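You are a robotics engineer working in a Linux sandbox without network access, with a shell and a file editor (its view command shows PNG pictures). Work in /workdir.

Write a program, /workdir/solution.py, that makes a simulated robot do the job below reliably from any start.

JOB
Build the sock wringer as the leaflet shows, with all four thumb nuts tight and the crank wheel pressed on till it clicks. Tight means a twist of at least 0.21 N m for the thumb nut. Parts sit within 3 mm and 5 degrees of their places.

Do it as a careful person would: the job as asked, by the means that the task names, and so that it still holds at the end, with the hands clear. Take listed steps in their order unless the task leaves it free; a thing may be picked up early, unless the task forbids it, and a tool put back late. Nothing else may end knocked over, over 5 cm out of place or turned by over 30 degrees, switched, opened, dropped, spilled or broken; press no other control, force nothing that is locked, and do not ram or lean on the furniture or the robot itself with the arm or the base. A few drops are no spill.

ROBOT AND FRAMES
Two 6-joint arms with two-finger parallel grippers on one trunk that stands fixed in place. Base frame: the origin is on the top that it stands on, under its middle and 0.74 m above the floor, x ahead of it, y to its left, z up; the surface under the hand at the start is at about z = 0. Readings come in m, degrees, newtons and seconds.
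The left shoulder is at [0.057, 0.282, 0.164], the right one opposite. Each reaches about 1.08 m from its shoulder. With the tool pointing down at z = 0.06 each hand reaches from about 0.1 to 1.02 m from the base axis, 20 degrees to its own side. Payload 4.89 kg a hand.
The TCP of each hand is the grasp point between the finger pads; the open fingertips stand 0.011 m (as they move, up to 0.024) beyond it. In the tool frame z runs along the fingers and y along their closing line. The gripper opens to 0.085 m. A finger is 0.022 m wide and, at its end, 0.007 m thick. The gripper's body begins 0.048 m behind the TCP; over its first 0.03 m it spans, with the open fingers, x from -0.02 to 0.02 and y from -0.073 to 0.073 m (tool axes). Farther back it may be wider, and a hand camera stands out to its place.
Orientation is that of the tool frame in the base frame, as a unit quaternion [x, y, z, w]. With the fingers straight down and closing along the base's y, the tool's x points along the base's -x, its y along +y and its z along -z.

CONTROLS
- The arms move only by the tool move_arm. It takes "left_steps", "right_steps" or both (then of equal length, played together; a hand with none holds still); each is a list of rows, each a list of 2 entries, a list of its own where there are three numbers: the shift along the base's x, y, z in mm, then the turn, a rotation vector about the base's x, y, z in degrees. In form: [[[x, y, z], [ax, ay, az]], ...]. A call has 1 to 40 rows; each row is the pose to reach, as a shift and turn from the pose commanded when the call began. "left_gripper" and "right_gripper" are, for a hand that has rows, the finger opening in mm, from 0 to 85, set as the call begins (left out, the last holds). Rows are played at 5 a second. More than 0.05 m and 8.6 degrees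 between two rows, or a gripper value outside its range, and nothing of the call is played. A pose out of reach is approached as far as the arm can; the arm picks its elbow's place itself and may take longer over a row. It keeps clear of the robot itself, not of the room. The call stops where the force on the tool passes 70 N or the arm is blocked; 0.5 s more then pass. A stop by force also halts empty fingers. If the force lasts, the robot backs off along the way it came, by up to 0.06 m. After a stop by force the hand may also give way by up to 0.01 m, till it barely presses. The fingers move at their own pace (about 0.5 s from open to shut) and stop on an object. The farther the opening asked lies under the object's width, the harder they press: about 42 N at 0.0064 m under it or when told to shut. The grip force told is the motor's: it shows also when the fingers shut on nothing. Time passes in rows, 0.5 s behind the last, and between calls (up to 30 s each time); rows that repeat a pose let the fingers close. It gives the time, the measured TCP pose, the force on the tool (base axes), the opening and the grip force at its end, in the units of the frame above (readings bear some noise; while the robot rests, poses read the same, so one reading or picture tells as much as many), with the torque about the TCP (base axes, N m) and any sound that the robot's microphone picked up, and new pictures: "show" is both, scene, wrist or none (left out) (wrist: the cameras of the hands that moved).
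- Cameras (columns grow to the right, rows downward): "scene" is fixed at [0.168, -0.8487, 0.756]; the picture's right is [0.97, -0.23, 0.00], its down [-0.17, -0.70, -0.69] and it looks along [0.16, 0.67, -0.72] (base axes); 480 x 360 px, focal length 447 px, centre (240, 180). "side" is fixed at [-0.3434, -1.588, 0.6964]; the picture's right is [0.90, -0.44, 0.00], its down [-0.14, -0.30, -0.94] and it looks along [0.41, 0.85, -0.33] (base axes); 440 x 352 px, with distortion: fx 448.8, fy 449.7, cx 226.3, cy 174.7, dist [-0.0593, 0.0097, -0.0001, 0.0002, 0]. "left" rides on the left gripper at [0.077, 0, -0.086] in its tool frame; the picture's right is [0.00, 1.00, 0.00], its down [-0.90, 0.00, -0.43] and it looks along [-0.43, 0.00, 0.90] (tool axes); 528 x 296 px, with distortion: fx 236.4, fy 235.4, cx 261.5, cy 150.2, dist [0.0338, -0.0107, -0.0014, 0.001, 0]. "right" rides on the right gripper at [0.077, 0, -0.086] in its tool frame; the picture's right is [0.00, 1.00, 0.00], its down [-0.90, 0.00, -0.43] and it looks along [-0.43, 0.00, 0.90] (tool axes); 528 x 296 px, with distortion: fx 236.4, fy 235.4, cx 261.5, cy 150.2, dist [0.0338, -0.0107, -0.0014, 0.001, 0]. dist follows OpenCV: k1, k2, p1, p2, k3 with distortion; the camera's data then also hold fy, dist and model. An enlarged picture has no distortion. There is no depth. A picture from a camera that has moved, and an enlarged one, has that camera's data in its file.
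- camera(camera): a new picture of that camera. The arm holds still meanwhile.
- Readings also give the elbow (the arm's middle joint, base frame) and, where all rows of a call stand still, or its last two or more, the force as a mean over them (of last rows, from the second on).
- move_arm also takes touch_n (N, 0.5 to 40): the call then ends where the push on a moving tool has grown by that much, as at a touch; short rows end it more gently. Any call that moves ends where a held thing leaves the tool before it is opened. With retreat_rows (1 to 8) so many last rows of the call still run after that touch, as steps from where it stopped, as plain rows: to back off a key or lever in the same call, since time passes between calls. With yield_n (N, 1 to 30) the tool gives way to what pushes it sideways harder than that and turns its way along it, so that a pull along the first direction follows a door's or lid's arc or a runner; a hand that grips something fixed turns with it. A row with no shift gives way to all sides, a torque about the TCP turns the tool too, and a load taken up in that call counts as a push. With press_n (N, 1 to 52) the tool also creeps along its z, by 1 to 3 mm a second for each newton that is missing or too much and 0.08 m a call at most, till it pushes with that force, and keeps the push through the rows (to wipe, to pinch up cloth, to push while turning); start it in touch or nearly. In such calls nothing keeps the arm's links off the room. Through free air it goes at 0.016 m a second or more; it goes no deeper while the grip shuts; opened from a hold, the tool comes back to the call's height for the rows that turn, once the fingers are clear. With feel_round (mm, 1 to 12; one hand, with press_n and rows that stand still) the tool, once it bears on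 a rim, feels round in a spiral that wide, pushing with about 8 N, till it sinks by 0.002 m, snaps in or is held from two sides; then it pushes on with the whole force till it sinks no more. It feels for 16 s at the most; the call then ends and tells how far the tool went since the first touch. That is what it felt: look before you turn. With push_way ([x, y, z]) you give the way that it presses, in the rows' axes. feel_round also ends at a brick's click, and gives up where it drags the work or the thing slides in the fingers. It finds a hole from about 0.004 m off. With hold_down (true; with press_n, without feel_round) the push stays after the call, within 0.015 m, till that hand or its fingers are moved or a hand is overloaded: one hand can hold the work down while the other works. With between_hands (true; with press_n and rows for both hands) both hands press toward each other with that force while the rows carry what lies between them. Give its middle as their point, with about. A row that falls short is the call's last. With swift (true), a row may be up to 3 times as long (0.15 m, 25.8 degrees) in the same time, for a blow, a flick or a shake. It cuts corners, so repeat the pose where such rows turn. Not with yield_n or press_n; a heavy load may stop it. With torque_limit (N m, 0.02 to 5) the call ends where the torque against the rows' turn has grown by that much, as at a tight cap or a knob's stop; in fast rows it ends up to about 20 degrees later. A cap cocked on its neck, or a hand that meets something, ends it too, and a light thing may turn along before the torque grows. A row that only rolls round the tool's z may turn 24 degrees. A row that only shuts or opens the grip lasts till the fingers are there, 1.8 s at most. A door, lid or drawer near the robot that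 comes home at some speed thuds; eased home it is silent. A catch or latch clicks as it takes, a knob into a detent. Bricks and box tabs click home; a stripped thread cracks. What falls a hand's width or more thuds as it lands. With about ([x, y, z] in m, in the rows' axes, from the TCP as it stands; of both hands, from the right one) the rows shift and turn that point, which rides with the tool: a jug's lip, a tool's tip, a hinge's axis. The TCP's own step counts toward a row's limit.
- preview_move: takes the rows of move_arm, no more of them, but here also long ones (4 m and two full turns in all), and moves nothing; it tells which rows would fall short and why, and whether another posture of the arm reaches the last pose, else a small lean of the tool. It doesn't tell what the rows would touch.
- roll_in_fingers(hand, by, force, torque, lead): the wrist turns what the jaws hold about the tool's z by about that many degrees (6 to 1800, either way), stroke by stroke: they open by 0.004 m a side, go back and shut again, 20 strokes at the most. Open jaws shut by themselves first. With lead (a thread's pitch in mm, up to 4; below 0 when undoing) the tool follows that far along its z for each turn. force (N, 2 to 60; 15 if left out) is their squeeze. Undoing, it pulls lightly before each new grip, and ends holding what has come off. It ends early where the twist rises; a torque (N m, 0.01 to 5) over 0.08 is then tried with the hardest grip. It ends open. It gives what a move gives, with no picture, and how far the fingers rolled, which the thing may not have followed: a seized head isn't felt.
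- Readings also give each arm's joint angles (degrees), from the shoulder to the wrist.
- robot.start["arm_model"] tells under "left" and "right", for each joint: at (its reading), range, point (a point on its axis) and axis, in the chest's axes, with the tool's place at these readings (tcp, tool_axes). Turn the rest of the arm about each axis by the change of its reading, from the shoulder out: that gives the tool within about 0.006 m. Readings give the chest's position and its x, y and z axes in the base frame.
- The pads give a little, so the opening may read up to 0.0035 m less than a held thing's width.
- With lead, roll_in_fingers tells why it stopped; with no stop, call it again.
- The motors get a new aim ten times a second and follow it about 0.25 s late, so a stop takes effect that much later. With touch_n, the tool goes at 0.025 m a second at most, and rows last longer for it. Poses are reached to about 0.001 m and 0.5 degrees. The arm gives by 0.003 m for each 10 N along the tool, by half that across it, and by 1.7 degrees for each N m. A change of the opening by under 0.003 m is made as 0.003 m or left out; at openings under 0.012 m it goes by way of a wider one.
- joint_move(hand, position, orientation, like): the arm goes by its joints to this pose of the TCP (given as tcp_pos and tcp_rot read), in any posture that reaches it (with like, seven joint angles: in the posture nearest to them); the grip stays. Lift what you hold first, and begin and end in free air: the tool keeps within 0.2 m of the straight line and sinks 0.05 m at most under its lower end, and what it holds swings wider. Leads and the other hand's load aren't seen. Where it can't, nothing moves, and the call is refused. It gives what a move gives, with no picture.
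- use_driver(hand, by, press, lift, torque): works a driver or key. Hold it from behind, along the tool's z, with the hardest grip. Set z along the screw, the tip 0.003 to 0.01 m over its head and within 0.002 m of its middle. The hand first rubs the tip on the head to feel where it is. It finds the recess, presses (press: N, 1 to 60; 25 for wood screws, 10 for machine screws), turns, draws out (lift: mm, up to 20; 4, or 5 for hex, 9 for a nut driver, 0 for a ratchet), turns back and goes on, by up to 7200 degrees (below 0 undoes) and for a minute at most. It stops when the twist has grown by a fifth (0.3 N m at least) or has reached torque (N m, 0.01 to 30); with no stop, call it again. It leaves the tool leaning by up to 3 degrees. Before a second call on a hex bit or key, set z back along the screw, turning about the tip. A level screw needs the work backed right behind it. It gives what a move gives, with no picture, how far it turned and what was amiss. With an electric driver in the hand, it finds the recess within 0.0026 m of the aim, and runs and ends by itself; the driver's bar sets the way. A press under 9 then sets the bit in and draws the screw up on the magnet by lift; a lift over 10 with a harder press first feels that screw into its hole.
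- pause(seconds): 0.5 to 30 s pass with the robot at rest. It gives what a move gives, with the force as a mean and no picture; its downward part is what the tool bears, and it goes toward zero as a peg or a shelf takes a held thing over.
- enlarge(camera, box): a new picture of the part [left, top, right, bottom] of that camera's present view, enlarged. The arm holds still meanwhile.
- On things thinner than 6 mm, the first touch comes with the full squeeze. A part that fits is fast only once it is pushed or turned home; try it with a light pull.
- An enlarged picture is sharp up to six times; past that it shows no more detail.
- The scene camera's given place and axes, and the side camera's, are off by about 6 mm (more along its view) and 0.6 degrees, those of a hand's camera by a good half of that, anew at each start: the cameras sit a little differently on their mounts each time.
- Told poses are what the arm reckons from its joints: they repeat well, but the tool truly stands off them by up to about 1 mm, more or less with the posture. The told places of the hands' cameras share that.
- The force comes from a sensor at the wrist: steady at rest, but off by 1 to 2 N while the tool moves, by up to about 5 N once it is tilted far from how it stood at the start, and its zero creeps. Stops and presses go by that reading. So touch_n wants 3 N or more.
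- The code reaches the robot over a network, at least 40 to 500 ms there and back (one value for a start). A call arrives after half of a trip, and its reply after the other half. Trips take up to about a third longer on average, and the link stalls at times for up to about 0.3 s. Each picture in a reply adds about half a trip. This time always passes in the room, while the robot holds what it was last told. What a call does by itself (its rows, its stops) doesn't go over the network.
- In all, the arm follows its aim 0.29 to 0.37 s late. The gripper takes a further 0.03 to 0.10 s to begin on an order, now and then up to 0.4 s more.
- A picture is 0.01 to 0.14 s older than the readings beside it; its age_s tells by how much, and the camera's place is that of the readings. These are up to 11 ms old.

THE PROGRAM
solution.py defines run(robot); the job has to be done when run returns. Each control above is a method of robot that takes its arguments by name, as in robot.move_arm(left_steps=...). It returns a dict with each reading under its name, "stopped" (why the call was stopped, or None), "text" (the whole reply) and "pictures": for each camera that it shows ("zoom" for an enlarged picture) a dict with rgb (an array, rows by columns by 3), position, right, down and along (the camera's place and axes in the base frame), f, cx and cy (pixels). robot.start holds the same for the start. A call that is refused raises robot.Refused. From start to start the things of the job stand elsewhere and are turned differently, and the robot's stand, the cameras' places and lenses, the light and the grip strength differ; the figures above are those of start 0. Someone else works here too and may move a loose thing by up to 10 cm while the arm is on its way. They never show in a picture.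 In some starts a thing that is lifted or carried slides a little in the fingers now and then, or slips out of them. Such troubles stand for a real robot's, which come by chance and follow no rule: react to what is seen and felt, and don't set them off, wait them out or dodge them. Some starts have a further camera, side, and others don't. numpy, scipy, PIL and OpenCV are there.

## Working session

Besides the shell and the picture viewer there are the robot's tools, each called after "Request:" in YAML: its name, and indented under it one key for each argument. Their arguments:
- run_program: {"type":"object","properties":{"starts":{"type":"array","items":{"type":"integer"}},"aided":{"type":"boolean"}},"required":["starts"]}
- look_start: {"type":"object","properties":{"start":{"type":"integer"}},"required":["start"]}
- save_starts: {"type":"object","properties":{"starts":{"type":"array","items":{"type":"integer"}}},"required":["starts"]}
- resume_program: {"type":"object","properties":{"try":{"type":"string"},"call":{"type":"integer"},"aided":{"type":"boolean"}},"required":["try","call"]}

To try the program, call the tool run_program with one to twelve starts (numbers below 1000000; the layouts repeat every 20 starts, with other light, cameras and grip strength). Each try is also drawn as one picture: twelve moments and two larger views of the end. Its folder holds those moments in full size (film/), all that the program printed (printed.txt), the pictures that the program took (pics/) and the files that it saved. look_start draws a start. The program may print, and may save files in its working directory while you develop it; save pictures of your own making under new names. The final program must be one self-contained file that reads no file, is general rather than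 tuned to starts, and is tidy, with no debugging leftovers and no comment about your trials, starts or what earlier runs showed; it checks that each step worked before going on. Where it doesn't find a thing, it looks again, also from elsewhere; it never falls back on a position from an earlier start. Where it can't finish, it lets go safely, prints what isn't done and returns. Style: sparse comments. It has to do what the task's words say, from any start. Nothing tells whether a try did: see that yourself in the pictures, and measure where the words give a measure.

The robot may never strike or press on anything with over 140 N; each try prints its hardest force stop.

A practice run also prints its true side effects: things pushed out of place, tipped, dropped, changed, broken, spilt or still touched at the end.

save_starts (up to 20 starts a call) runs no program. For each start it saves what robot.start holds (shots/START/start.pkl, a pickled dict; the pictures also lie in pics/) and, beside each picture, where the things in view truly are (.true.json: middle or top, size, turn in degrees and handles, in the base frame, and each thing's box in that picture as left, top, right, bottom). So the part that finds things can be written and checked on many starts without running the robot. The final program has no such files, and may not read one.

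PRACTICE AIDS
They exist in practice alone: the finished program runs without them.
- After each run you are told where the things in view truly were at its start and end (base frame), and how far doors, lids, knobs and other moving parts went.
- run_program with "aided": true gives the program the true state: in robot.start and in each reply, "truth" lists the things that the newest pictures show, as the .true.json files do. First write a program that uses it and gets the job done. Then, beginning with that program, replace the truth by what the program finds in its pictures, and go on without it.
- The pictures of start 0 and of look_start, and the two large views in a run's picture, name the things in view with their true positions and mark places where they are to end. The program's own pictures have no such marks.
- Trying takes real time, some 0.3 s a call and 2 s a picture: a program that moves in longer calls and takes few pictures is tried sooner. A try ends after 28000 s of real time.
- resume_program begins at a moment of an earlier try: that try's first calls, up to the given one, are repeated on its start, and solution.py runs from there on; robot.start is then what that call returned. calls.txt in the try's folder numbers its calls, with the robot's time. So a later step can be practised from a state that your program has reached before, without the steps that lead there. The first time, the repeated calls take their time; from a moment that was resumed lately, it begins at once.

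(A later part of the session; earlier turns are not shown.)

```bash
cd /workdir; cat src/c_fit.py src/d_find.py
```

```text
# ---------------------------------------------------------------- pictures and model fitting

def stitch(tiles):
    """One picture, with its focal length and centre, from enlargements taken from the same place."""
    f = min(tile["f"] for tile in tiles)
    maps = [np.array([[1, 0, 0.5 - t["cx"]], [0, 1, 0.5 - t["cy"]]]) * f / t["f"] for t in tiles]
    if len(tiles) == 1:
        return np.asarray(tiles[0]["rgb"]), f, -maps[0][:, 2]
    height, width = tiles[0]["rgb"].shape[:2]
    low = np.ceil(np.min([m[:, 2] for m in maps], 0))
    size = tuple(int(n) for n in np.max([m @ (width, height, 1) for m in maps], 0) - low)
    ramps = [np.minimum(np.arange(n), np.arange(n)[::-1]) + 0.01 for n in (height, width)]
    feather = np.minimum(np.minimum.outer(*ramps), 30).astype(np.float32)
    total, weight = 0, 0
    for tile, m in zip(tiles, maps):
        m[:, 2] -= low
        share = cv2.warpAffine(feather, m, size)[..., None] + 1e-6
        total = total + share * cv2.warpAffine(tile["rgb"], m, size, borderMode=cv2.BORDER_REPLICATE)
        weight = weight + share
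    return np.uint8(total / weight + 0.5), f, -low


def camera_pose(picture):
    return frame(np.array(picture["down"], float), picture["along"], picture["position"])


class View:
    """An undistorted picture with its camera; `covers` lists the (shape, pose) of the hand in it."""

    def __init__(self, tiles, mount, covers=()):
        self.rgb, self.f, self.centre = stitch(tiles)
        self.pose = camera_pose(tiles[0]) @ mount
        self.covers = list(covers)
        self.blurs = {}

    def tints(self):
        """Log red/green, log blue/green and log brightness, all against the picture's grey."""
        logs = np.log(self.blurred(1) + 6)
        tints = np.dstack([logs[..., 0] - logs[..., 1], logs[..., 2] - logs[..., 1], logs[..., 1]])
        some = tints[::5, ::5].reshape(-1, 3)
        grey = some[(np.abs(some[:, :2]) < 0.2).all(1)]
        return tints - np.median(grey if len(grey) > 50 else some, axis=0)

    @property
    def eye(self):
        return self.pose[:3, 3]

    def local(self, points):
        return (points - self.eye) @ self.pose[:3, :3]

    def pixels(self, local):
        return self.centre + self.f * local[..., :2] / np.maximum(local[..., 2:], 1e-3)

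    def project(self, points):
        return self.pixels(self.local(points))

    def ground(self, pixels, height):
        rays = np.column_stack([(pixels - self.centre) / self.f, np.ones(len(pixels))]) @ self.pose[:3, :3].T
        return self.eye + rays * ((height - self.eye[2]) / np.minimum(rays[:, 2], -1e-3))[:, None]

    def inside(self, pixels, margin=2):
        size = np.array(self.rgb.shape[1::-1])
        return ((pixels > margin) & (pixels < size - 1 - margin)).all(-1)

    def blurred(self, sigma):
        level = max(0, round(2 * np.log2(max(sigma, 0.7) / 0.7)))
        if level not in self.blurs:
            self.blurs[level] = cv2.GaussianBlur(self.rgb.astype(np.float32), (0, 0), 0.7 * 2 ** (level / 2))
        return self.blurs[level]

    def unhidden(self, points, others):
        keep = np.ones(len(points), bool)
        if not len(points):
            return keep
        middle = points.mean(0)
        size = np.linalg.norm(points - middle, axis=1).max()
        sight = self.eye - middle
        for shape, T in [*others, *self.covers]:
            along = np.clip((T[:3, 3] - middle) @ sight / (sight @ sight), 0, 1)
            if np.linalg.norm(middle + along * sight - T[:3, 3]) < size + shape.reach:
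                back = inv(T)
                keep &= ~shape.hides(apply(back, points), apply(back, self.eye), 0.4 * MM)
        return keep

    def edges(self, shape, T):
        """The edge points of a shape that face the camera: own frame, pixel, normal in the picture, weight."""
        own, tangents, weights = shape.edges(apply(inv(T), self.eye))
        points = apply(T, own)
        local = self.local(points)
        pixels = self.pixels(local)
        along = self.project(points + tangents @ T[:3, :3].T * MM) - pixels
        keep = (local[:, 2] > 0.02) & (np.linalg.norm(along, axis=1) > 0.15 * self.f * MM / np.abs(local[:, 2]))
        return own[keep], pixels[keep], unit(along[keep, ::-1] * (1, -1)), weights[keep]

    def outline(self, shape, T, others=()):
        """Those edge points that lie in the picture and behind nothing."""
        found = self.edges(shape, T)
        keep = self.inside(found[1])
        keep[keep] = self.unhidden(apply(T, found[0][keep]), others)
        return [part[keep] for part in found]

    def faces(self, shape, T):
        """Points on the faces of a shape that look towards the camera."""
        sight = unit(apply(inv(T), self.eye) - shape.skin)
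        return apply(T, shape.skin[np.sum(sight * shape.skin_normals, 1) > 0.35])


def sample(image, pixels):
    flat = pixels.reshape(len(pixels), -1, 2).astype(np.float32)
    values = cv2.remap(image, flat[..., 0], flat[..., 1], cv2.INTER_LINEAR, borderMode=cv2.BORDER_REPLICATE)
    return values.reshape(pixels.shape[:-1] + image.shape[2:])


def find_edges(view, pixels, normals, reach):
    """For each point the offset along its normal to the likeliest edge, and that edge's strength (0..1)."""
    step = max(0.6, reach / 7)
    count = max(3, int(np.ceil(reach / step))) + 2
    offsets = np.arange(-count, count + 1) * step
    tangents = normals[:, ::-1] * (1, -1)
    grid = (pixels[:, None, None] + offsets[None, :, None, None] * normals[:, None, None]
            + np.array([-1, 0, 1])[None, None, :, None] * max(1.5, step) * tangents[:, None, None])
    values = sample(view.blurred(0.8 * step), grid)
    profile = values.mean(2)
    slope = np.linalg.norm(profile[:, 2:] - profile[:, :-2], axis=-1) / max(1.0, 1.6 * min(step, 1.0))
    across = np.linalg.norm(values[:, 1:-1, 2] - values[:, 1:-1, 0], axis=-1) * step / max(1.5, step)
    floor = 2.0 + 0.035 * profile[:, 1:-1].mean(-1)
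    strength = slope ** 2 / (slope ** 2 + floor ** 2 + 2 * across ** 2)
    before, here, after = slope[:, :-2], slope[:, 1:-1], slope[:, 2:]
    peaks = (here >= before) & (here > after)
    nearness = np.exp(-0.5 * (offsets[2:-2] / max(0.8 * reach, 1.5)) ** 2)
    merit = peaks * strength[:, 1:-1] * (here + 1) ** 0.3 * nearness
    rows, best = np.arange(len(pixels)), merit.argmax(1)
    a, b, c = before[rows, best], here[rows, best], after[rows, best]
    fine = np.clip(0.5 * (a - c) / np.minimum(a - 2 * b + c, -1e-6), -0.5, 0.5)
    return offsets[2:-2][best] + fine * step, strength[:, 1:-1][rows, best] * peaks[rows, best]


def match(view, shape, T, others, reach):
    """Pairs the shape's edge points with edges of the picture, at most `reach` metres off."""
    own, pixels, normals, weights = view.outline(shape, T, others)
    if len(own) < 4:
        return None
    scale = view.f / np.median(view.local(apply(T, own))[:, 2])
    offsets, strength = find_edges(view, pixels, normals, reach * scale)
    return dict(view=view, own=own, normals=normals, goal=np.sum(pixels * normals, 1) + offsets,
                strength=strength, weights=weights, scale=scale)


def misfit(m, T):
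    """Residuals (m) of a match, with their slopes for a nudge of the shape."""
    view = m["view"]
    points = apply(T, m["own"])
    local = view.local(points)
    residuals = (np.sum(view.pixels(local) * m["normals"], 1) - m["goal"]) / m["scale"]
    g = np.column_stack([m["normals"], -np.sum(m["normals"] * local[:, :2], 1) / local[:, 2]])
    g = g * view.f / local[:, 2:] / m["scale"] @ view.pose[:3, :3].T
    return residuals, np.hstack([g, np.cross(points - T[:3, 3], g)])


def trust(m, residuals, reach):
    spread = max(0.35 * reach, 0.7 / m["scale"])
    noise = 0.1 * MM + 0.6 / m["scale"]
    shared = min(1.0, 30 / len(residuals))
    return shared * m["weights"] * m["strength"] / (1 + (residuals / spread) ** 2) ** 2 / noise ** 2


@dataclass
class Fit:
    pose: np.ndarray
    support: float = 0.0
    count: int = 0
    colour: float = 0.0

    @property
    def score(self):
        return self.support + 0.6 * self.colour


def stiffness(shifts, turns, axes=None):
    """A prior's weights from its spreads (mm, degrees) along the given axes."""
    spread = np.r_[np.broadcast_to(shifts, 3) * MM, np.radians(np.broadcast_to(turns, 3))]
    basis = np.kron(np.eye(2), np.eye(3) if axes is None else axes[:3, :3])
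    return basis @ np.diag(spread ** -2.0) @ basis.T


LOOSE = stiffness(3, 8)
FLAT = stiffness((5, 5, 0.03), (0.01, 0.01, 5))


def fit(shape, start, views, others=(), reaches=(3, 2, 1.2, 0.7, 0.5), prior=LOOSE):
    """Draws the shape's pose to the edges in the views, from coarse to fine."""
    T = start
    for reach in np.array(reaches) * MM:
        matches = [m for m in (match(v, shape, T, others, reach) for v in views) if m]
        for _ in range(3):
            H, b = prior.copy(), prior @ np.r_[T[:3, 3] - start[:3, 3], rotvec(T @ inv(start))]
            for m in matches:
                residuals, J = misfit(m, T)
                weighted = J.T * trust(m, residuals, reach)
                H += weighted @ J
                b += weighted @ residuals
            T = nudged(T, -np.linalg.solve(H, b))
    return judge(shape, T, views, others)


def judge(shape, T, views, others=()):
    """The share of the shape's visible edges that the pictures bear out."""
    good = total = count = 0
    for view in views:
        m = match(view, shape, T, others, 0.8 * MM)
        if m:
            residuals = misfit(m, T)[0]
            slack = 0.25 * MM + 0.5 / m["scale"]
            good += np.sum(m["weights"] * m["strength"] * np.exp(-0.5 * (residuals / slack) ** 2))
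            total += m["weights"].sum()
            count += len(residuals)
    return Fit(T, good / max(total, 8.0), count)
# ---------------------------------------------------------------- finding things

def likeness(kind, tints):
    middle, spread = kind.tint
    return np.exp(-0.7 * np.sum(((tints - np.float32(middle)) / np.float32(spread)) ** 2, -1) ** 2)


def resting(shape, R, x, y, ground):
    return placed(R, (x, y, ground - (shape.cloud @ R[2, :3]).min()))


def edge_field(view, shrink):
    """Each pixel's edge strength, as a complex number that points at twice the edge's angle."""
    image = cv2.resize(view.rgb, None, fx=shrink, fy=shrink, interpolation=cv2.INTER_AREA)
    image = cv2.GaussianBlur(image.astype(np.float32), (0, 0), 0.8)
    slopes = cv2.Sobel(image, -1, 1, 0) / 4 + 1j * cv2.Sobel(image, -1, 0, 1) / 4
    edges = np.sum(slopes ** 2, -1)
    return (edges / (np.abs(edges) + (4 + 0.09 * image.mean(-1)) ** 2)).astype(np.complex64)


def search(kind, view, region, ground, others):
    """Slides the kind's outline over a region (low and high corner); gives (score, pose) of the peaks."""
    shape, pad = kind.shape, 250
    grain = max(1.4 * MM, shape.reach / 35)
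    middle = np.r_[np.mean(region, 0), 0]
    shrink = min(1.0, max(view.eye[2], view.local(middle)[2] * (np.ptp(region, axis=0).max() < 0.3)) / view.f / grain)
    edges = edge_field(view, shrink)
    tints = cv2.resize(view.tints, edges.shape[::-1], interpolation=cv2.INTER_AREA)
    colours = np.pad(likeness(kind, tints), pad)
    edges = np.pad(edges, pad)
    height, width = edges.shape
    step = np.clip(15 * np.floor(np.degrees(2.6 * grain / shape.reach) / 11), 5, 30)
    rests = [[resting(shape, turn(EZ, yaw) @ turn(axis, tilt), 0, 0, 0) for yaw in np.arange(0, span, step) - span // 2]
             for axis, tilt, span in kind.rests]
    cell = min(44 * grain, 0.15)
    cells = [np.linspace(a, b, int(np.ceil((b - a) / cell)) * 2 + 1)[1::2] for a, b in zip(*region)]
    found = []
    for x, y in itertools.product(*cells):
        spot = np.array([x, y, ground(x, y)])
        top = spot + rests[0][0][:3, 3]
        corners = view.project(top + np.array([(1, 1, 0), (1, -1, 0), (-1, 1, 0), (-1, -1, 0)]) * cell / 2)
        if view.local(top)[2] < 0.05 or angle(view.eye - top, EZ) > 58 or not view.inside(corners, -20).any():
            continue
        low, high = (np.clip(f(corners, 0) * shrink, -30, (width - 2 * pad + 30, height - 2 * pad + 30)).astype(int) + pad
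                     for f in (np.min, np.max))
        if ndimage.uniform_filter(colours[low[1]:high[1] + 1, low[0]:high[0] + 1], 5).max() < 0.3:
            continue
        u, v = np.meshgrid(np.arange(low[0], high[0] + 1), np.arange(low[1], high[1] + 1))
        places = (v * width + u).ravel()[:, None]
        for turns in rests:
            scores = []
            for rest in turns:
                T = moved(rest, spot)
                centre = view.project(T[:3, 3])
                _, pixels, normals, weights = view.edges(shape, T)
                skip = len(pixels) // 70 + 1
                offsets = np.rint((pixels[::skip] - centre) * shrink).astype(int) @ (1, width)
                pattern = weights[::skip] * (normals[::skip] @ (1, -1j)) ** 2 / max(weights[::skip].sum(), 1)
                score = (edges.take(places + offsets, mode="clip") @ pattern.astype(np.complex64)).real
                faces = view.faces(shape, T)
                offsets = np.rint((view.project(faces[::len(faces) // 25 + 1]) - centre) * shrink).astype(int) @ (1, width)
                scores.append(score + 0.6 * colours.take(places + offsets, mode="clip").sum(1) / max(len(offsets), 1))
            best = np.max(scores, 0).reshape(u.shape)
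            for i in np.flatnonzero((best == ndimage.maximum_filter(best, 7)) & (best > 0.45)):
                rest = turns[np.argmax(np.array(scores)[:, i])]
                pixel = (np.array([[u.flat[i], v.flat[i]]]) - pad + 0.5) / shrink - 0.5
                at = view.ground(pixel, spot[2] + rest[2, 3])[0]
                at = view.ground(pixel, ground(*at[:2]) + rest[2, 3])[0]
                if view.unhidden(at[None] + (0, 0, 0.01), others)[0]:
                    found.append((best.flat[i], placed(rest, at)))
    return found


def rate(kind, fitted, views, others):
    """Adds to a fit how much of the thing's faces has the kind's colour."""
    shares = []
    for view in views:
        faces = view.faces(kind.shape, fitted.pose)
        faces = faces[view.inside(view.project(faces))]
        faces = faces[view.unhidden(faces, others)]
        if len(faces):
            shares.append(likeness(kind, sample(view.tints, view.project(faces)[None])[0]))
    fitted.colour = float(np.concatenate(shares).mean()) if shares else 0.0
    return fitted


def showing(views, T, shape):
    return [v for v in views if v.local(T[:3, 3])[2] > 0.03
            and v.inside(v.project(T[:3, 3]), -v.f * shape.reach / v.local(T[:3, 3])[2] * 0.5)]


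def spun(T, views):
    """The crank's pose, turned about its axis till its handle lies where the views show wood."""
    turns = [T @ turn(EZ, a) for a in range(0, 360, 6)]
    handles = np.array([apply(U, [(0.018, 0, z) for z in (0.01, 0.015, 0.02, 0.025)]) for U in turns])
    wood = sum(likeness(KINDS["block"], sample(v.tints, v.project(handles))).sum(1) for v in views)
    return turns[np.argmax(ndimage.gaussian_filter1d(wood, 1.5, mode="wrap"))] if views else T


def refine(kind, T, views, others, thorough=False):
    """The best fit near a rough pose; a thorough one also starts from tilted and turned poses."""
    shape, views = kind.shape, showing(views, T, kind.shape)
    coarse = max(1.0, shape.reach / 0.06)
    reaches = (4 * coarse, 2.5 * coarse, 1.5, 1, 0.6)
    if any(kind is KINDS[name] for name in FIXTURES):
        return rate(kind, fit(shape, T, views, others, (7 * coarse, *reaches), FLAT), views, others)
    if kind is KINDS["crank"]:
        T = spun(fit(shape, spun(T, views), views, others, reaches).pose, views)
    best = rate(kind, fit(shape, T, views, others, reaches), views, others)
    if thorough:
        steps = [np.r_[0, 0, z, 0, 0, 0] for z in (-0.004, 0.004)]
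        lean = np.radians(10 if shape.reach > 0.04 else 20)
        steps += [np.r_[0, 0, 0, s * lean * unit(v)] for s in (-1, 1) for v in (T[:3, 0], T[:3, 1], T[:3, 2])]
        for step in steps:
            other = rate(kind, fit(shape, nudged(T, step), views, others, reaches), views, others)
            best = other if other.score > best.score + 0.01 else best
    return best


def overlap(shape, T, other, U):
    """Whether two things would share their room."""
    if distance(T, U) > shape.reach + other.reach:
        return False
    if shape.reach > other.reach:
        shape, T, other, U = other, U, shape, T
    return other.depth(apply(inv(U) @ T, 0.65 * shape.cloud[::2])).min() < 0


def detect(name, views, region, ground, others, count):
    """Up to `count` things of a kind in a region, the surest first."""
    kind = KINDS[name]
    hints = sorted((hint for v in views for hint in search(kind, v, region, ground, others)), key=lambda h: -h[0])
    solid = [o for o in others if name in BOARDS or all(o[0] is not SHAPES[b] for b in BOARDS)]
    tried, fits = [], []
    for _, T in hints:
        if len(tried) >= 5 * count + (15 if name in BOARDS else 5):
            break
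        near = [U for U in tried if distance(T, U) < 0.5 * kind.shape.reach]
        if len(near) >= 4 or any(angle(T[:3, 2], U[:3, 2]) < 20 and (kind.round or abs(T[:3, 0] @ U[:3, 0]) > 0.95)
                                 and distance(T, U) < 0.006 for U in near):
            continue
        if not any(overlap(kind.shape, T, *other) for other in solid):
            tried.append(T)
            fits.append(refine(kind, T, views, others))
    chosen = []
    for f in sorted(fits, key=lambda f: -f.support * f.count ** 0.5 if name in FIXTURES else -f.score):
        known = solid + [(kind.shape, g.pose) for g in chosen]
        if len(chosen) < count and not any(overlap(kind.shape, f.pose, *other) for other in known):
            chosen.append(f if f.support > 0.5 else refine(kind, f.pose, views, others, thorough=True))
    return chosen
```

```bash
cd /workdir; cat src/f_plan.py src/g_bench.py
```

```text
# ---------------------------------------------------------------- planning

@dataclass(eq=False)
class Thing:
    name: str
    pose: np.ndarray
    seat: np.ndarray = None
    refused: list = field(default_factory=list)

    @property
    def shape(self):
        return SHAPES[self.name]

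    @property
    def loose(self):
        return self.seat is None and self.name not in FIXTURES

    def corners(self, margin=0.0):
        box = itertools.product(*zip(self.shape.low - margin, self.shape.high + margin))
        return apply(self.pose, list(box))


class Obstacles:
    """Gaps to the table and to the things on it."""

    def __init__(self, things):
        slabs = [t for t in things if t.name == "leaflet" or t.name in BOARDS]
        self.slabs = [(t.shape, inv(t.pose), 0.006 * (t.name == "leaflet")) for t in slabs]
        self.cloud = np.vstack([[(0, 0, -1)]] + [apply(t.pose, t.shape.cloud) for t in things if t not in slabs])
        self.tree = cKDTree(self.cloud)

    def gap(self, shape, T, limit=0.02):
        cloud = apply(T, shape.cloud)
        gap = min(limit, cloud[:, 2].min())
        for slab, back, margin in self.slabs:
            if margin or gap + BOARD * MM > cloud[:, 2].min():
                gap = min(gap, slab.depth(apply(back, cloud)).min() - margin)
        near = self.cloud[self.cloud[:, 2] > cloud[:, 2].min() - limit]
        near = apply(inv(T), near)
        near = near[((near > shape.low - limit) & (near < shape.high + limit)).all(1)]
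        return min(gap, shape.depth(near).min()) if len(near) else gap

    def clear_of(self, links):
        """Whether the arm, from the elbow to the wrist, keeps off everything."""
        links = links[3:7]
        t = np.linspace(0, 1, 7)[:, None, None]
        points = links[:, :3] * (1 - t) + links[:, 3:6] * t
        gap = np.minimum(self.tree.query(points, distance_upper_bound=0.1)[0], points[..., 2])
        for slab, back, _ in self.slabs:
            gap = np.minimum(gap, slab.depth(apply(back, points)))
        return (gap - links[:, 6]).min() > 0.015


@dataclass(eq=False)
class Grasp:
    """The tool's pose in the part's frame. Only a firm grasp is used to fit the part."""
    pose: np.ndarray
    width: float
    cost: float
    firm: bool


def grasp_family(centre, closing, width, approach, tilts, depths, cost, firm=False):
    """Grasps whose fingertips reach past `centre` by one of the depths (mm), the first preferred."""
    for degrees, (rank, depth), flip in itertools.product(tilts, enumerate(depths), (1, -1)):
        z = turn(closing, degrees)[:3, :3] @ approach
        at = np.array(centre) * MM + z * (depth * MM - fingertip(width * MM))
        yield Grasp(frame(flip * closing, z, at), width * MM, cost + 0.25 * rank, firm)


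@functools.cache
def grasps(name):
    around = range(0, 360, 15)
    radial = [turn(EZ, a)[:3, 1] for a in np.arange(0, 180, 3.75 if "roller" in name else 15)]
    if name == "block":
        families = [((0, 0, 18.5), EY, 18, -EZ, [0], (20, 13, 10), 0, True), ((0, 0, 0), EX, 80, -EZ, around, (6, 1), 1)]
        families += [((x, 0, 0), closing, width, -np.cross(EX, closing), around, (6, 1), 0.6 + abs(x) / 50)
                     for x in (0, -22, 22) for closing, width in ((EY, 18), (EZ, 37))]
    elif name == "plate":
        families = [((0, 0, 0), EY, 18, -EZ, (0, 180), (3, 1), 0, True), ((0, 0, 0), EX, 80, -EZ, (0, 180), (3, 1), 0.2, True),
                    ((0, 0, 0), EX, 80, -EZ, around, (2, -2), 1), ((0, 0, 0), EZ, 10, EY, around, (5, 1), 1)]
        families += [((x, 0, 0), EY, 18, -EZ, around, (2.5, -1), 1) for x in (-25, 25)]
    elif name == "spring":
        families = [((0, 0, 0), closing, 18, -EZ, around, (5, 1), 0, True) for closing in radial]
        families += [((0, 0, 0), EZ, 16, EX, around, (5,), 1)]
    elif name == "nut":
        families = [((0, 0, 2.5), closing, 27.6, -EZ, around, (6, 2.5), 0, True) for closing in radial]
    elif name == "crank":
        families = [((0, 0, 0), closing, 54, -EZ, around, (8, 4), 0, True) for closing in radial]
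    elif name == "tray":
        families = [((x, 0, 0), EY, 56, -EZ, (0, -15, 15), (3, 1, -0.5), abs(x) / 40, True) for x in (0, -20, 20, -40, 40)]
    elif name == "bridge":
        families = [((x, 0, 17), EY, 16, -EZ, (0, -15, 15), (10, 7), abs(x) / 30, True) for x in (0, -20, 20)]
    else:
        tilts = [side + lean for side in (0, 180) for lean in (0, 12, -12, 24, -24)]
        families = [((0, 0, 0), closing, 36, np.cross(closing, EZ), tilts, (10, 6), 0, True) for closing in radial]
    return [grasp for family in families for grasp in grasp_family(*family)]


def levelled(name, T):
    """The same pose, with a round part turned about its axis till its y is level."""
    if not KINDS[name].round:
        return T
    axis = T[:3, 2]
    return frame(np.cross(EZ, axis) if abs(axis[2]) < 0.998 else EY, axis, T[:3, 3])


@functools.cache
def likenesses(name):
    """The turns that leave a part looking the same."""
    step = 7.5 if "roller" in name else 15 if KINDS[name].round else 360 if name == "crank" else 180
    spins = [turn(EZ, a) for a in np.arange(0, 360, step)]
    flips = (0, 180) if name in ("plate", "spring", "lower roller") else (0,)
    return [spin @ turn(EX, flip) for spin in spins for flip in flips]


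@dataclass
class Target:
    """Where a part is put: it comes in along `way`, from `rise` metres before."""
    pose: np.ndarray
    way: np.ndarray
    rise: float
    final: bool = False
    cost: float = 0.0
    lean: float = 50.0
    upright: bool = False


@dataclass
class Move:
    arm: Arm
    grasp: Grasp
    opening: float
    target: Target
    drop: float
    release: float
    cost: float


HOVER, LIFT = 0.1, 0.025


def crowding(gap):
    return 0.3 * max(0.0, 4 - gap / MM) ** 1.5 if gap > 0.9 * MM else np.inf


def openings(width):
    return [(min(85, round(width / MM) + extra), cost) for extra, cost in ((12, 0), (6, 0.5))][:1 + (width < 0.075)]


def remembered(method):
    """Keeps a planner's results; poses count as equal when they are within rounding."""
    @functools.wraps(method)
    def lookup(self, *arguments):
        key = method.__name__, *[(a.round(5) + 0.0).tobytes() if isinstance(a, np.ndarray) else a for a in arguments]
        if key not in self.memory:
            self.memory[key] = method(self, *arguments)
        return self.memory[key]
    return lookup


class Planner:
    """Finds how one part gets to its targets, if need be by way of a free spot and a new grasp."""

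    def __init__(self, arms, part, things, goals):
        self.arms, self.part, self.goals = arms, part, goals
        self.obstacles = Obstacles([t for t in things if t is not part])
        self.memory = {}

    @remembered
    def reach(self, arm, T):
        """The cost of an arm's posture at a tool pose."""
        q = arm.joints(T)
        if q is None or any(a is arm and distance(T, U) < 0.015 and twist(T, U) < 3 for a, U in self.part.refused):
            return np.inf
        links = arm.links(q)
        cramp = max(0.0, -body_gap(links))
        if not (cramp < 0.028 and self.obstacles.clear_of(links)
                and any(clear_of_arm(links, arm.other.links(park)) for park in PARKS)):
            return np.inf
        strain = 0.02 * max(0, abs(q[5]) - 155) + 0.01 * max(0, q[2] - 140) + 0.01 * max(0, q[0] - 55)
        return strain + 0.001 * abs(q[5]) + 70 * cramp

    @remembered
    def sweep(self, T, opening, way, length):
        """The hand's least gap as it backs away from a pose against `way`."""
        gap = 1.0
        for back in np.linspace(0, length, int(length / 0.018) + 1 + (length > 0)):
            gap = min(gap, self.obstacles.gap(hand_shape(opening), moved(T, -back * way), 0.005))
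            if gap < 0:
                break
        return gap

    @remembered
    def fits_part(self, grasp_pose, opening):
        return hand_shape(opening).depth(apply(inv(grasp_pose), self.part.shape.cloud)).min() > 1.2 * MM

    @remembered
    def picking(self, arm, T, grasp):
        """Cost and opening for taking the part at a tool pose."""
        cost = self.reach(arm, T)
        if cost < np.inf:
            cost += self.reach(arm, T @ shift(z=-HOVER)) + self.reach(arm, moved(T, LIFT * EZ))
        best = np.inf, 0
        if cost < np.inf:
            for opening, extra in openings(grasp.width):
                if extra + cost < best[0] and self.fits_part(grasp.pose, opening):
                    gap = self.sweep(T, opening, T[:3, 2], HOVER)
                    if gap > 0:
                        gap = min(gap, self.sweep(T, round(grasp.width / MM), -EZ, LIFT * (tilt(T) > 5)))
                    best = min(best, (cost + extra + crowding(gap + MM * (gap > 0.9 * MM)), opening))
        return best[0], best[1] * MM

    def putting(self, arm, T, width, target):
        """Cost, height of letting go and opening for putting the part down at a tool pose."""
        best = np.inf, 0, 0
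        for drop in (0, 0.004, 0.007, 0.01) if target.final and self.part.name == "plate" else (0,):
            U = moved(T, -drop * target.way)
            cost = 80 * drop + self.reach(arm, U)
            if cost < best[0]:
                cost += self.reach(arm, moved(T, -target.rise * target.way)) + self.reach(arm, U @ shift(z=-HOVER))
            if cost < best[0]:
                gap = self.sweep(U, round(width / MM), target.way, target.rise)
                for opening, extra in openings(width) if gap > 0 else ():
                    least = min(gap, self.sweep(U, opening, U[:3, 2], 0.06))
                    best = min(best, (cost + 0.3 * extra + crowding(least + MM * (least > 0.9 * MM)), drop, opening))
        return best[0], best[1], best[2] * MM

    def transfer(self, start, targets, held=None):
        """The cheapest move from a pose to one of the targets; `held` is an arm and grasp in use."""
        options = [held[1]] if held else [g for g in grasps(self.part.name) if tilt(start @ g.pose) < 56]
        if not options or not targets:
            return None
        heights = np.array([t.pose[2, :3] for t in targets]) @ np.array([g.pose[:3, 2] for g in options]).T
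        leans = np.degrees(np.arccos(np.clip(-heights, -1, 1)))
        first = np.array([0 if held else tilt(start @ g.pose) for g in options])
        bounds = ((leans / 45) ** 2 + 0.01 * leans + (first / 45) ** 2 + 0.01 * first
                  + [g.cost for g in options] + np.array([[t.cost] for t in targets]))
        bounds[leans > np.array([[t.lean] for t in targets])] = np.inf
        bounds[np.outer([t.final for t in targets], [not g.firm for g in options])] = np.inf
        best, least = None, np.inf
        for index in np.argsort(bounds, axis=None, kind="stable"):
            i, j = np.unravel_index(index, bounds.shape)
            if bounds[i, j] >= 0.85 * least - 0.2:
                break
            target, grasp = targets[i], options[j]
            for arm in [held[0]] if held else self.arms:
                cost, opening = (0, 0) if held else self.picking(arm, start @ grasp.pose, grasp)
                cost += bounds[i, j] + 0.3 * (arm.side * start[1, 3] < -0.05)
                cost += 0.001 * twist(start, target.pose)
                if cost < least and target.upright:
                    cost += 0.3 * self.onward(levelled(self.part.name, target.pose))
                if cost < least:
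                    extra, drop, release = self.putting(arm, target.pose @ grasp.pose, grasp.width, target)
                    if cost + extra < least:
                        best, least = Move(arm, grasp, opening, target, drop, release, cost + extra), cost + extra
        return best

    @remembered
    def onward(self, start):
        move = self.transfer(start, self.goals)
        return move.cost if move else np.inf


def route(arm, goal, obstacles, other, opening=None):
    """Tool poses of a clear way to the joint angles `goal`, the other arm's links standing as given."""
    hand = hand_shape(round((arm.opening if opening is None else opening) / MM))

    def gap(T):
        return min(obstacles.gap(hand, T), obstacles.gap(arm.held.shape, T @ arm.hold) if arm.held else 1)

    def leg(a, b):
        path = []
        for t in np.linspace(0, 1, int(np.abs((b - a) / (3, 3, 3, 4, 4, 7)).max()) + 2)[1:]:
            q = a + t * (b - a)
            links, T = arm.links(q), arm.tool(q)
            near_start = np.abs(q - start).max() < 8
            if gap(T) < margin or not (near_start or body_gap(links) > cramp and clear_of_arm(links, other)
                                       and obstacles.clear_of(links)):
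                return None
            path.append(T)
        return path

    def raised(q, height):
        T = arm.tool(q)
        up = arm.joints(placed(T, (*T[:2, 3], max(T[2, 3], height))))
        return q if up is None else up

    start = arm.joints(arm.pose)
    start = arm.angles if start is None else start
    if gap(arm.tool(goal)) < MM:
        return None
    margin = min(0.017, gap(arm.tool(start)) - 2 * MM, 0.8 * gap(arm.tool(goal)))
    cramp = min(0.0, body_gap(arm.links(start)), body_gap(arm.links(goal))) - MM
    ways = [[]] + [[raised(start, z), raised(goal, z)] for z in (0.19, 0.24, 0.3, 0.38)]
    for z, swing in itertools.product((0, 0.25), (15, 40, -20)):
        over = np.array([swing, -5, 105, 100, 90, (start[5] + goal[5]) / 2])
        ways.append([raised(start, z), over, raised(goal, z)])
    for way in ways:
        stops, path = [start, *way, goal], []
        for a, b in zip(stops, stops[1:]):
            part = leg(a, b)
            if part is None:
                break
            path += part
        else:
            return path
    return None


# ---------------------------------------------------------------- the table and what lies on it

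TABLE = np.array([(-0.1, -0.7), (0.62, 0.7)])
FAR_SIDE = np.array([(0.5, -0.3), (0.75, 0.3)])
STATIONS = [("right", 0.42, -0.4), ("right", 0.33, -0.1), ("left", 0.42, 0.22), ("left", 0.19, 0.17)]
FURTHER = [("right", 0.16, 0.0), ("right", 0.19, -0.25), ("left", 0.3, 0.5), ("right", 0.25, -0.55), ("left", 0.45, -0.05)]


def believed(fitted):
    return fitted.support > 0.3 and fitted.score > 0.62


def facing(arm, R, point, height):
    """The tool pose, turned by R, whose camera looks at a point from that height."""
    camera = R @ arm.camera
    along = camera[:3, 2]
    return moved(R, point - along * (point[2] - height) / along[2] - camera[:3, 3])


class Bench:
    """What is known of the things on the table, and the looking that keeps it true."""

    def __init__(self, robot):
        readings = dict(robot.start)
        self.arms = {name: Arm(robot, name, readings) for name in ("right", "left")}
        self.arms["right"].other, self.arms["left"].other = self.arms["left"], self.arms["right"]
        self.things = []

    def named(self, name):
        return [t for t in self.things if t.name == name]

    @property
    def base(self):
        return self.named("base")[0]

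    def others(self, *without):
        return [(t.shape, t.pose) for t in self.things if t not in without]

    def ground(self, x, y):
        boards = (t for t in self.things if t.name in BOARDS)
        return BOARD * MM * any(t.shape.depth(apply(inv(t.pose), (x, y, t.pose[2, 3]))) < 0 for t in boards)

    def missing(self):
        return [name for name, kind in KINDS.items() if len(self.named(name)) < kind.count]

    def travel(self, arm, T, opening=None, then=()):
        """Takes a hand to a pose, with the other arm clear of that and of the poses that come then."""
        goal, other = arm.joints(T), arm.other
        if goal is None:
            raise Blocked("a pose is out of reach")
        obstacles = Obstacles([t for t in self.things if t is not arm.held])
        needed = [arm.links(q) for q in map(arm.joints, [T, *then]) if q is not None]
        for park in [None, *PARKS]:
            standing = other.links(other.angles if park is None else park)
            path = all(clear_of_arm(links, standing) for links in needed) and route(arm, goal, obstacles, standing, opening)
            aside = path and park is not None and route(other, park, obstacles, arm.links(arm.angles))
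            if aside:
                other.follow(aside)
            if aside or path and park is None:
                arm.follow(path, opening, 0.7 if arm.held else 1.0)
                if arm.held:
                    arm.held.pose = arm.pose @ arm.hold
                return
        raise Blocked("no clear way was found")

    def park(self, arm):
        if not any(np.abs(arm.angles - park).max() < 3 for park in PARKS):
            self.travel(arm, arm.tool(PARKS[0]))

    def overview(self, name, x, y, z=0.45, density=1.55):
        """A wide view from high over a spot."""
        arm, R = self.arms[name], turn(EY, 12) @ DOWN
        self.park(arm.other)
        self.travel(arm, moved(R, (x, y, z) - apply(R, arm.camera[:3, 3])), 0.085)
        return arm.look([(x + a * z, y + b * z, 0) for a in (-0.33, 0.45 if density > 1 else 1) for b in (-0.93, 0.93)], density)

    def find(self, names, views, region=TABLE):
        """Adds the things of these kinds that the views show and that are not yet known."""
        for name in [name for name in names if region is FAR_SIDE or name != "leaflet"]:
            count = KINDS[name].count - len(self.named(name))
            ground = (lambda x, y: 0.0) if name in FIXTURES else self.ground
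            for found in detect(name, views, region, ground, self.others(), count) if count else ():
                if believed(found):
                    self.things.append(Thing(name, self.settled(name, found, views, self.others())))

    def settled(self, name, fitted, views, others):
        """A fitted pose, laid flat on the ground if the views bear that out as well."""
        shape, T = SHAPES[name], fitted.pose
        views = showing(views, T, shape)
        if KINDS[name].round and abs(T[2, 2]) < 0.7:
            up = unit(EZ - T[2, 2] * T[:3, 2])
        else:
            k = np.argmax(np.abs(T[2, :3]))
            up = T[:3, k] * np.sign(T[2, k])
        if views and angle(up, EZ) < 15 and name not in FIXTURES:
            sight = sum(unit(v.eye - T[:3, 3]) for v in views)
            flat = resting(shape, aligning(up, EZ) @ T, *T[:2, 3], self.ground(*T[:2, 3]))
            sunk = flat[2, 3] - T[2, 3]
            flat = fit(shape, moved(flat, sight * (1, 1, 0) * sunk / sight[2]), views, others, (2, 1.2, 0.7, 0.5), FLAT)
            if flat.support > 0.85 * fitted.support or angle(up, EZ) < 2.5 and abs(sunk) < 2 * MM:
                T = flat.pose
        return levelled(name, T)

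    def calibrate(self, arm):
        arm.go(placed(arm.pose, (*arm.pose[:2, 3], max(0.38, arm.pose[2, 3]))), 0.085)
        for park in PARKS:
            if arm.calibrate():
                return
            with suppress(Blocked):
                self.travel(arm, arm.tool(park))
        raise Failure(f"the {arm.name} camera does not show the fingers")

    def survey(self):
        for arm in self.arms.values():
            self.calibrate(arm)
        for x, y in ((0.5, -0.05), (0.45, -0.15), (0.52, 0.05)):
            self.things = []
            ahead = self.overview("right", x, y, 0.55, 0.5)
            views = [self.overview(*station) for station in STATIONS]
            self.find(["leaflet"], [ahead], FAR_SIDE)
            self.find(self.missing(), views)
            self.search(self.missing(), FURTHER)
            if self.named("base") and self.named("leaflet"):
                return
        raise Failure("the base and the leaflet were not found")

    def search(self, names, stations):
        """Looks from one station after another till no thing of these kinds is missing."""
        for station in stations:
            if set(names) & set(self.missing()):
                with suppress(Blocked):
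                    self.update([self.overview(*station)])

    def update(self, views, region=TABLE):
        """Forgets the loose things that the views show to be gone, and finds them anew."""
        for thing in [t for t in self.things if t.loose and not any(t is arm.held for arm in self.arms.values())]:
            kind, others = KINDS[thing.name], self.others(thing)
            clear = [v for v in views if self.in_sight(thing, v)]
            if clear and not believed(rate(kind, judge(kind.shape, thing.pose, clear, others), clear, others)):
                if not believed(refine(kind, thing.pose, clear, others)):
                    self.things.remove(thing)
        self.find([name for name in self.missing() if name not in FIXTURES], views, region)

    def in_sight(self, thing, view):
        faces = view.faces(thing.shape, thing.pose)
        seen = view.inside(view.project(faces)) & view.unhidden(faces, self.others(thing))
        return len(faces) > 0 and seen.mean() > 0.8 and angle(view.eye - thing.pose[:3, 3], EZ) < 50

    def inspect(self, part, views):
        """Fits a loose part to close views. Tells whether it is still there."""
        kind, others = KINDS[part.name], self.others(part)
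        fitted = refine(kind, part.pose, views, others)
        if fitted.support < 0.6:
            fitted = refine(kind, part.pose, views, others, thorough=True)
        newest = rate(kind, judge(kind.shape, fitted.pose, views[-1:], others), views[-1:], others)
        if believed(newest):
            part.pose = self.settled(part.name, fitted, views, others)
        return believed(newest)

    def move_base(self, T):
        self.base.pose = T
        for thing in self.things:
            if thing.seat is not None:
                thing.pose = T @ thing.seat

    def sight_base(self, arm):
        """Fits the base anew from where the hand stands."""
        base = self.base
        view = arm.look(base.corners(0.005), 2.4)
        fitted = fit(base.shape, moved(base.pose, -base.pose[2, 3] * EZ), [view], self.others(base), prior=FLAT)
        if fitted.support < 0.3:
            raise Failure("the base is not where it was")
        # A slight lean is the camera's or the arm's error: it is taken out about the studs' tips.
        T = fit(base.shape, fitted.pose, [view], self.others(base), (1, 0.7, 0.5), stiffness((3, 3, 0.5), (0.15, 0.15, 1))).pose
        tips = apply(T, (0, 0, LEDGE * MM))
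        self.move_base(placed(turn(EZ, heading(T[:3, 0])), tips - LEDGE * MM * EZ))

    def spots(self, part):
        """Free, flat places to put a part down on, the best first."""
        grid = np.array([(x, y, 0.004) for x in np.arange(0.16, 0.47, 0.02) for y in np.arange(-0.4, 0.5, 0.02)])
        room = np.full(len(grid), 0.13)
        for thing in self.things:
            if thing.name in BOARDS:
                own = np.abs(apply(inv(thing.pose), grid)[:, :2]) - thing.shape.high[:2]
                edge = np.abs(own.max(1)) if thing.name == "parts board" else own.max(1)
                room[edge < part.shape.reach + 0.006] = 0
            elif thing is not part:
                low = apply(thing.pose, thing.shape.cloud[::3])
                room = np.minimum(room, cKDTree(low[:, :2]).query(grid[:, :2])[0] - 0.04 * (thing.name == "leaflet"))
        merit = room - 0.06 * np.linalg.norm(grid[:, :2] - (0.3, part.pose[1, 3] / 2), axis=1)
        spots = []
        for i in np.argsort(-merit):
            if room[i] > part.shape.reach + 0.01 and all(np.linalg.norm(grid[i] - s) > 0.12 for s in spots):
                spots.append(grid[i])
        return spots[:3]
```

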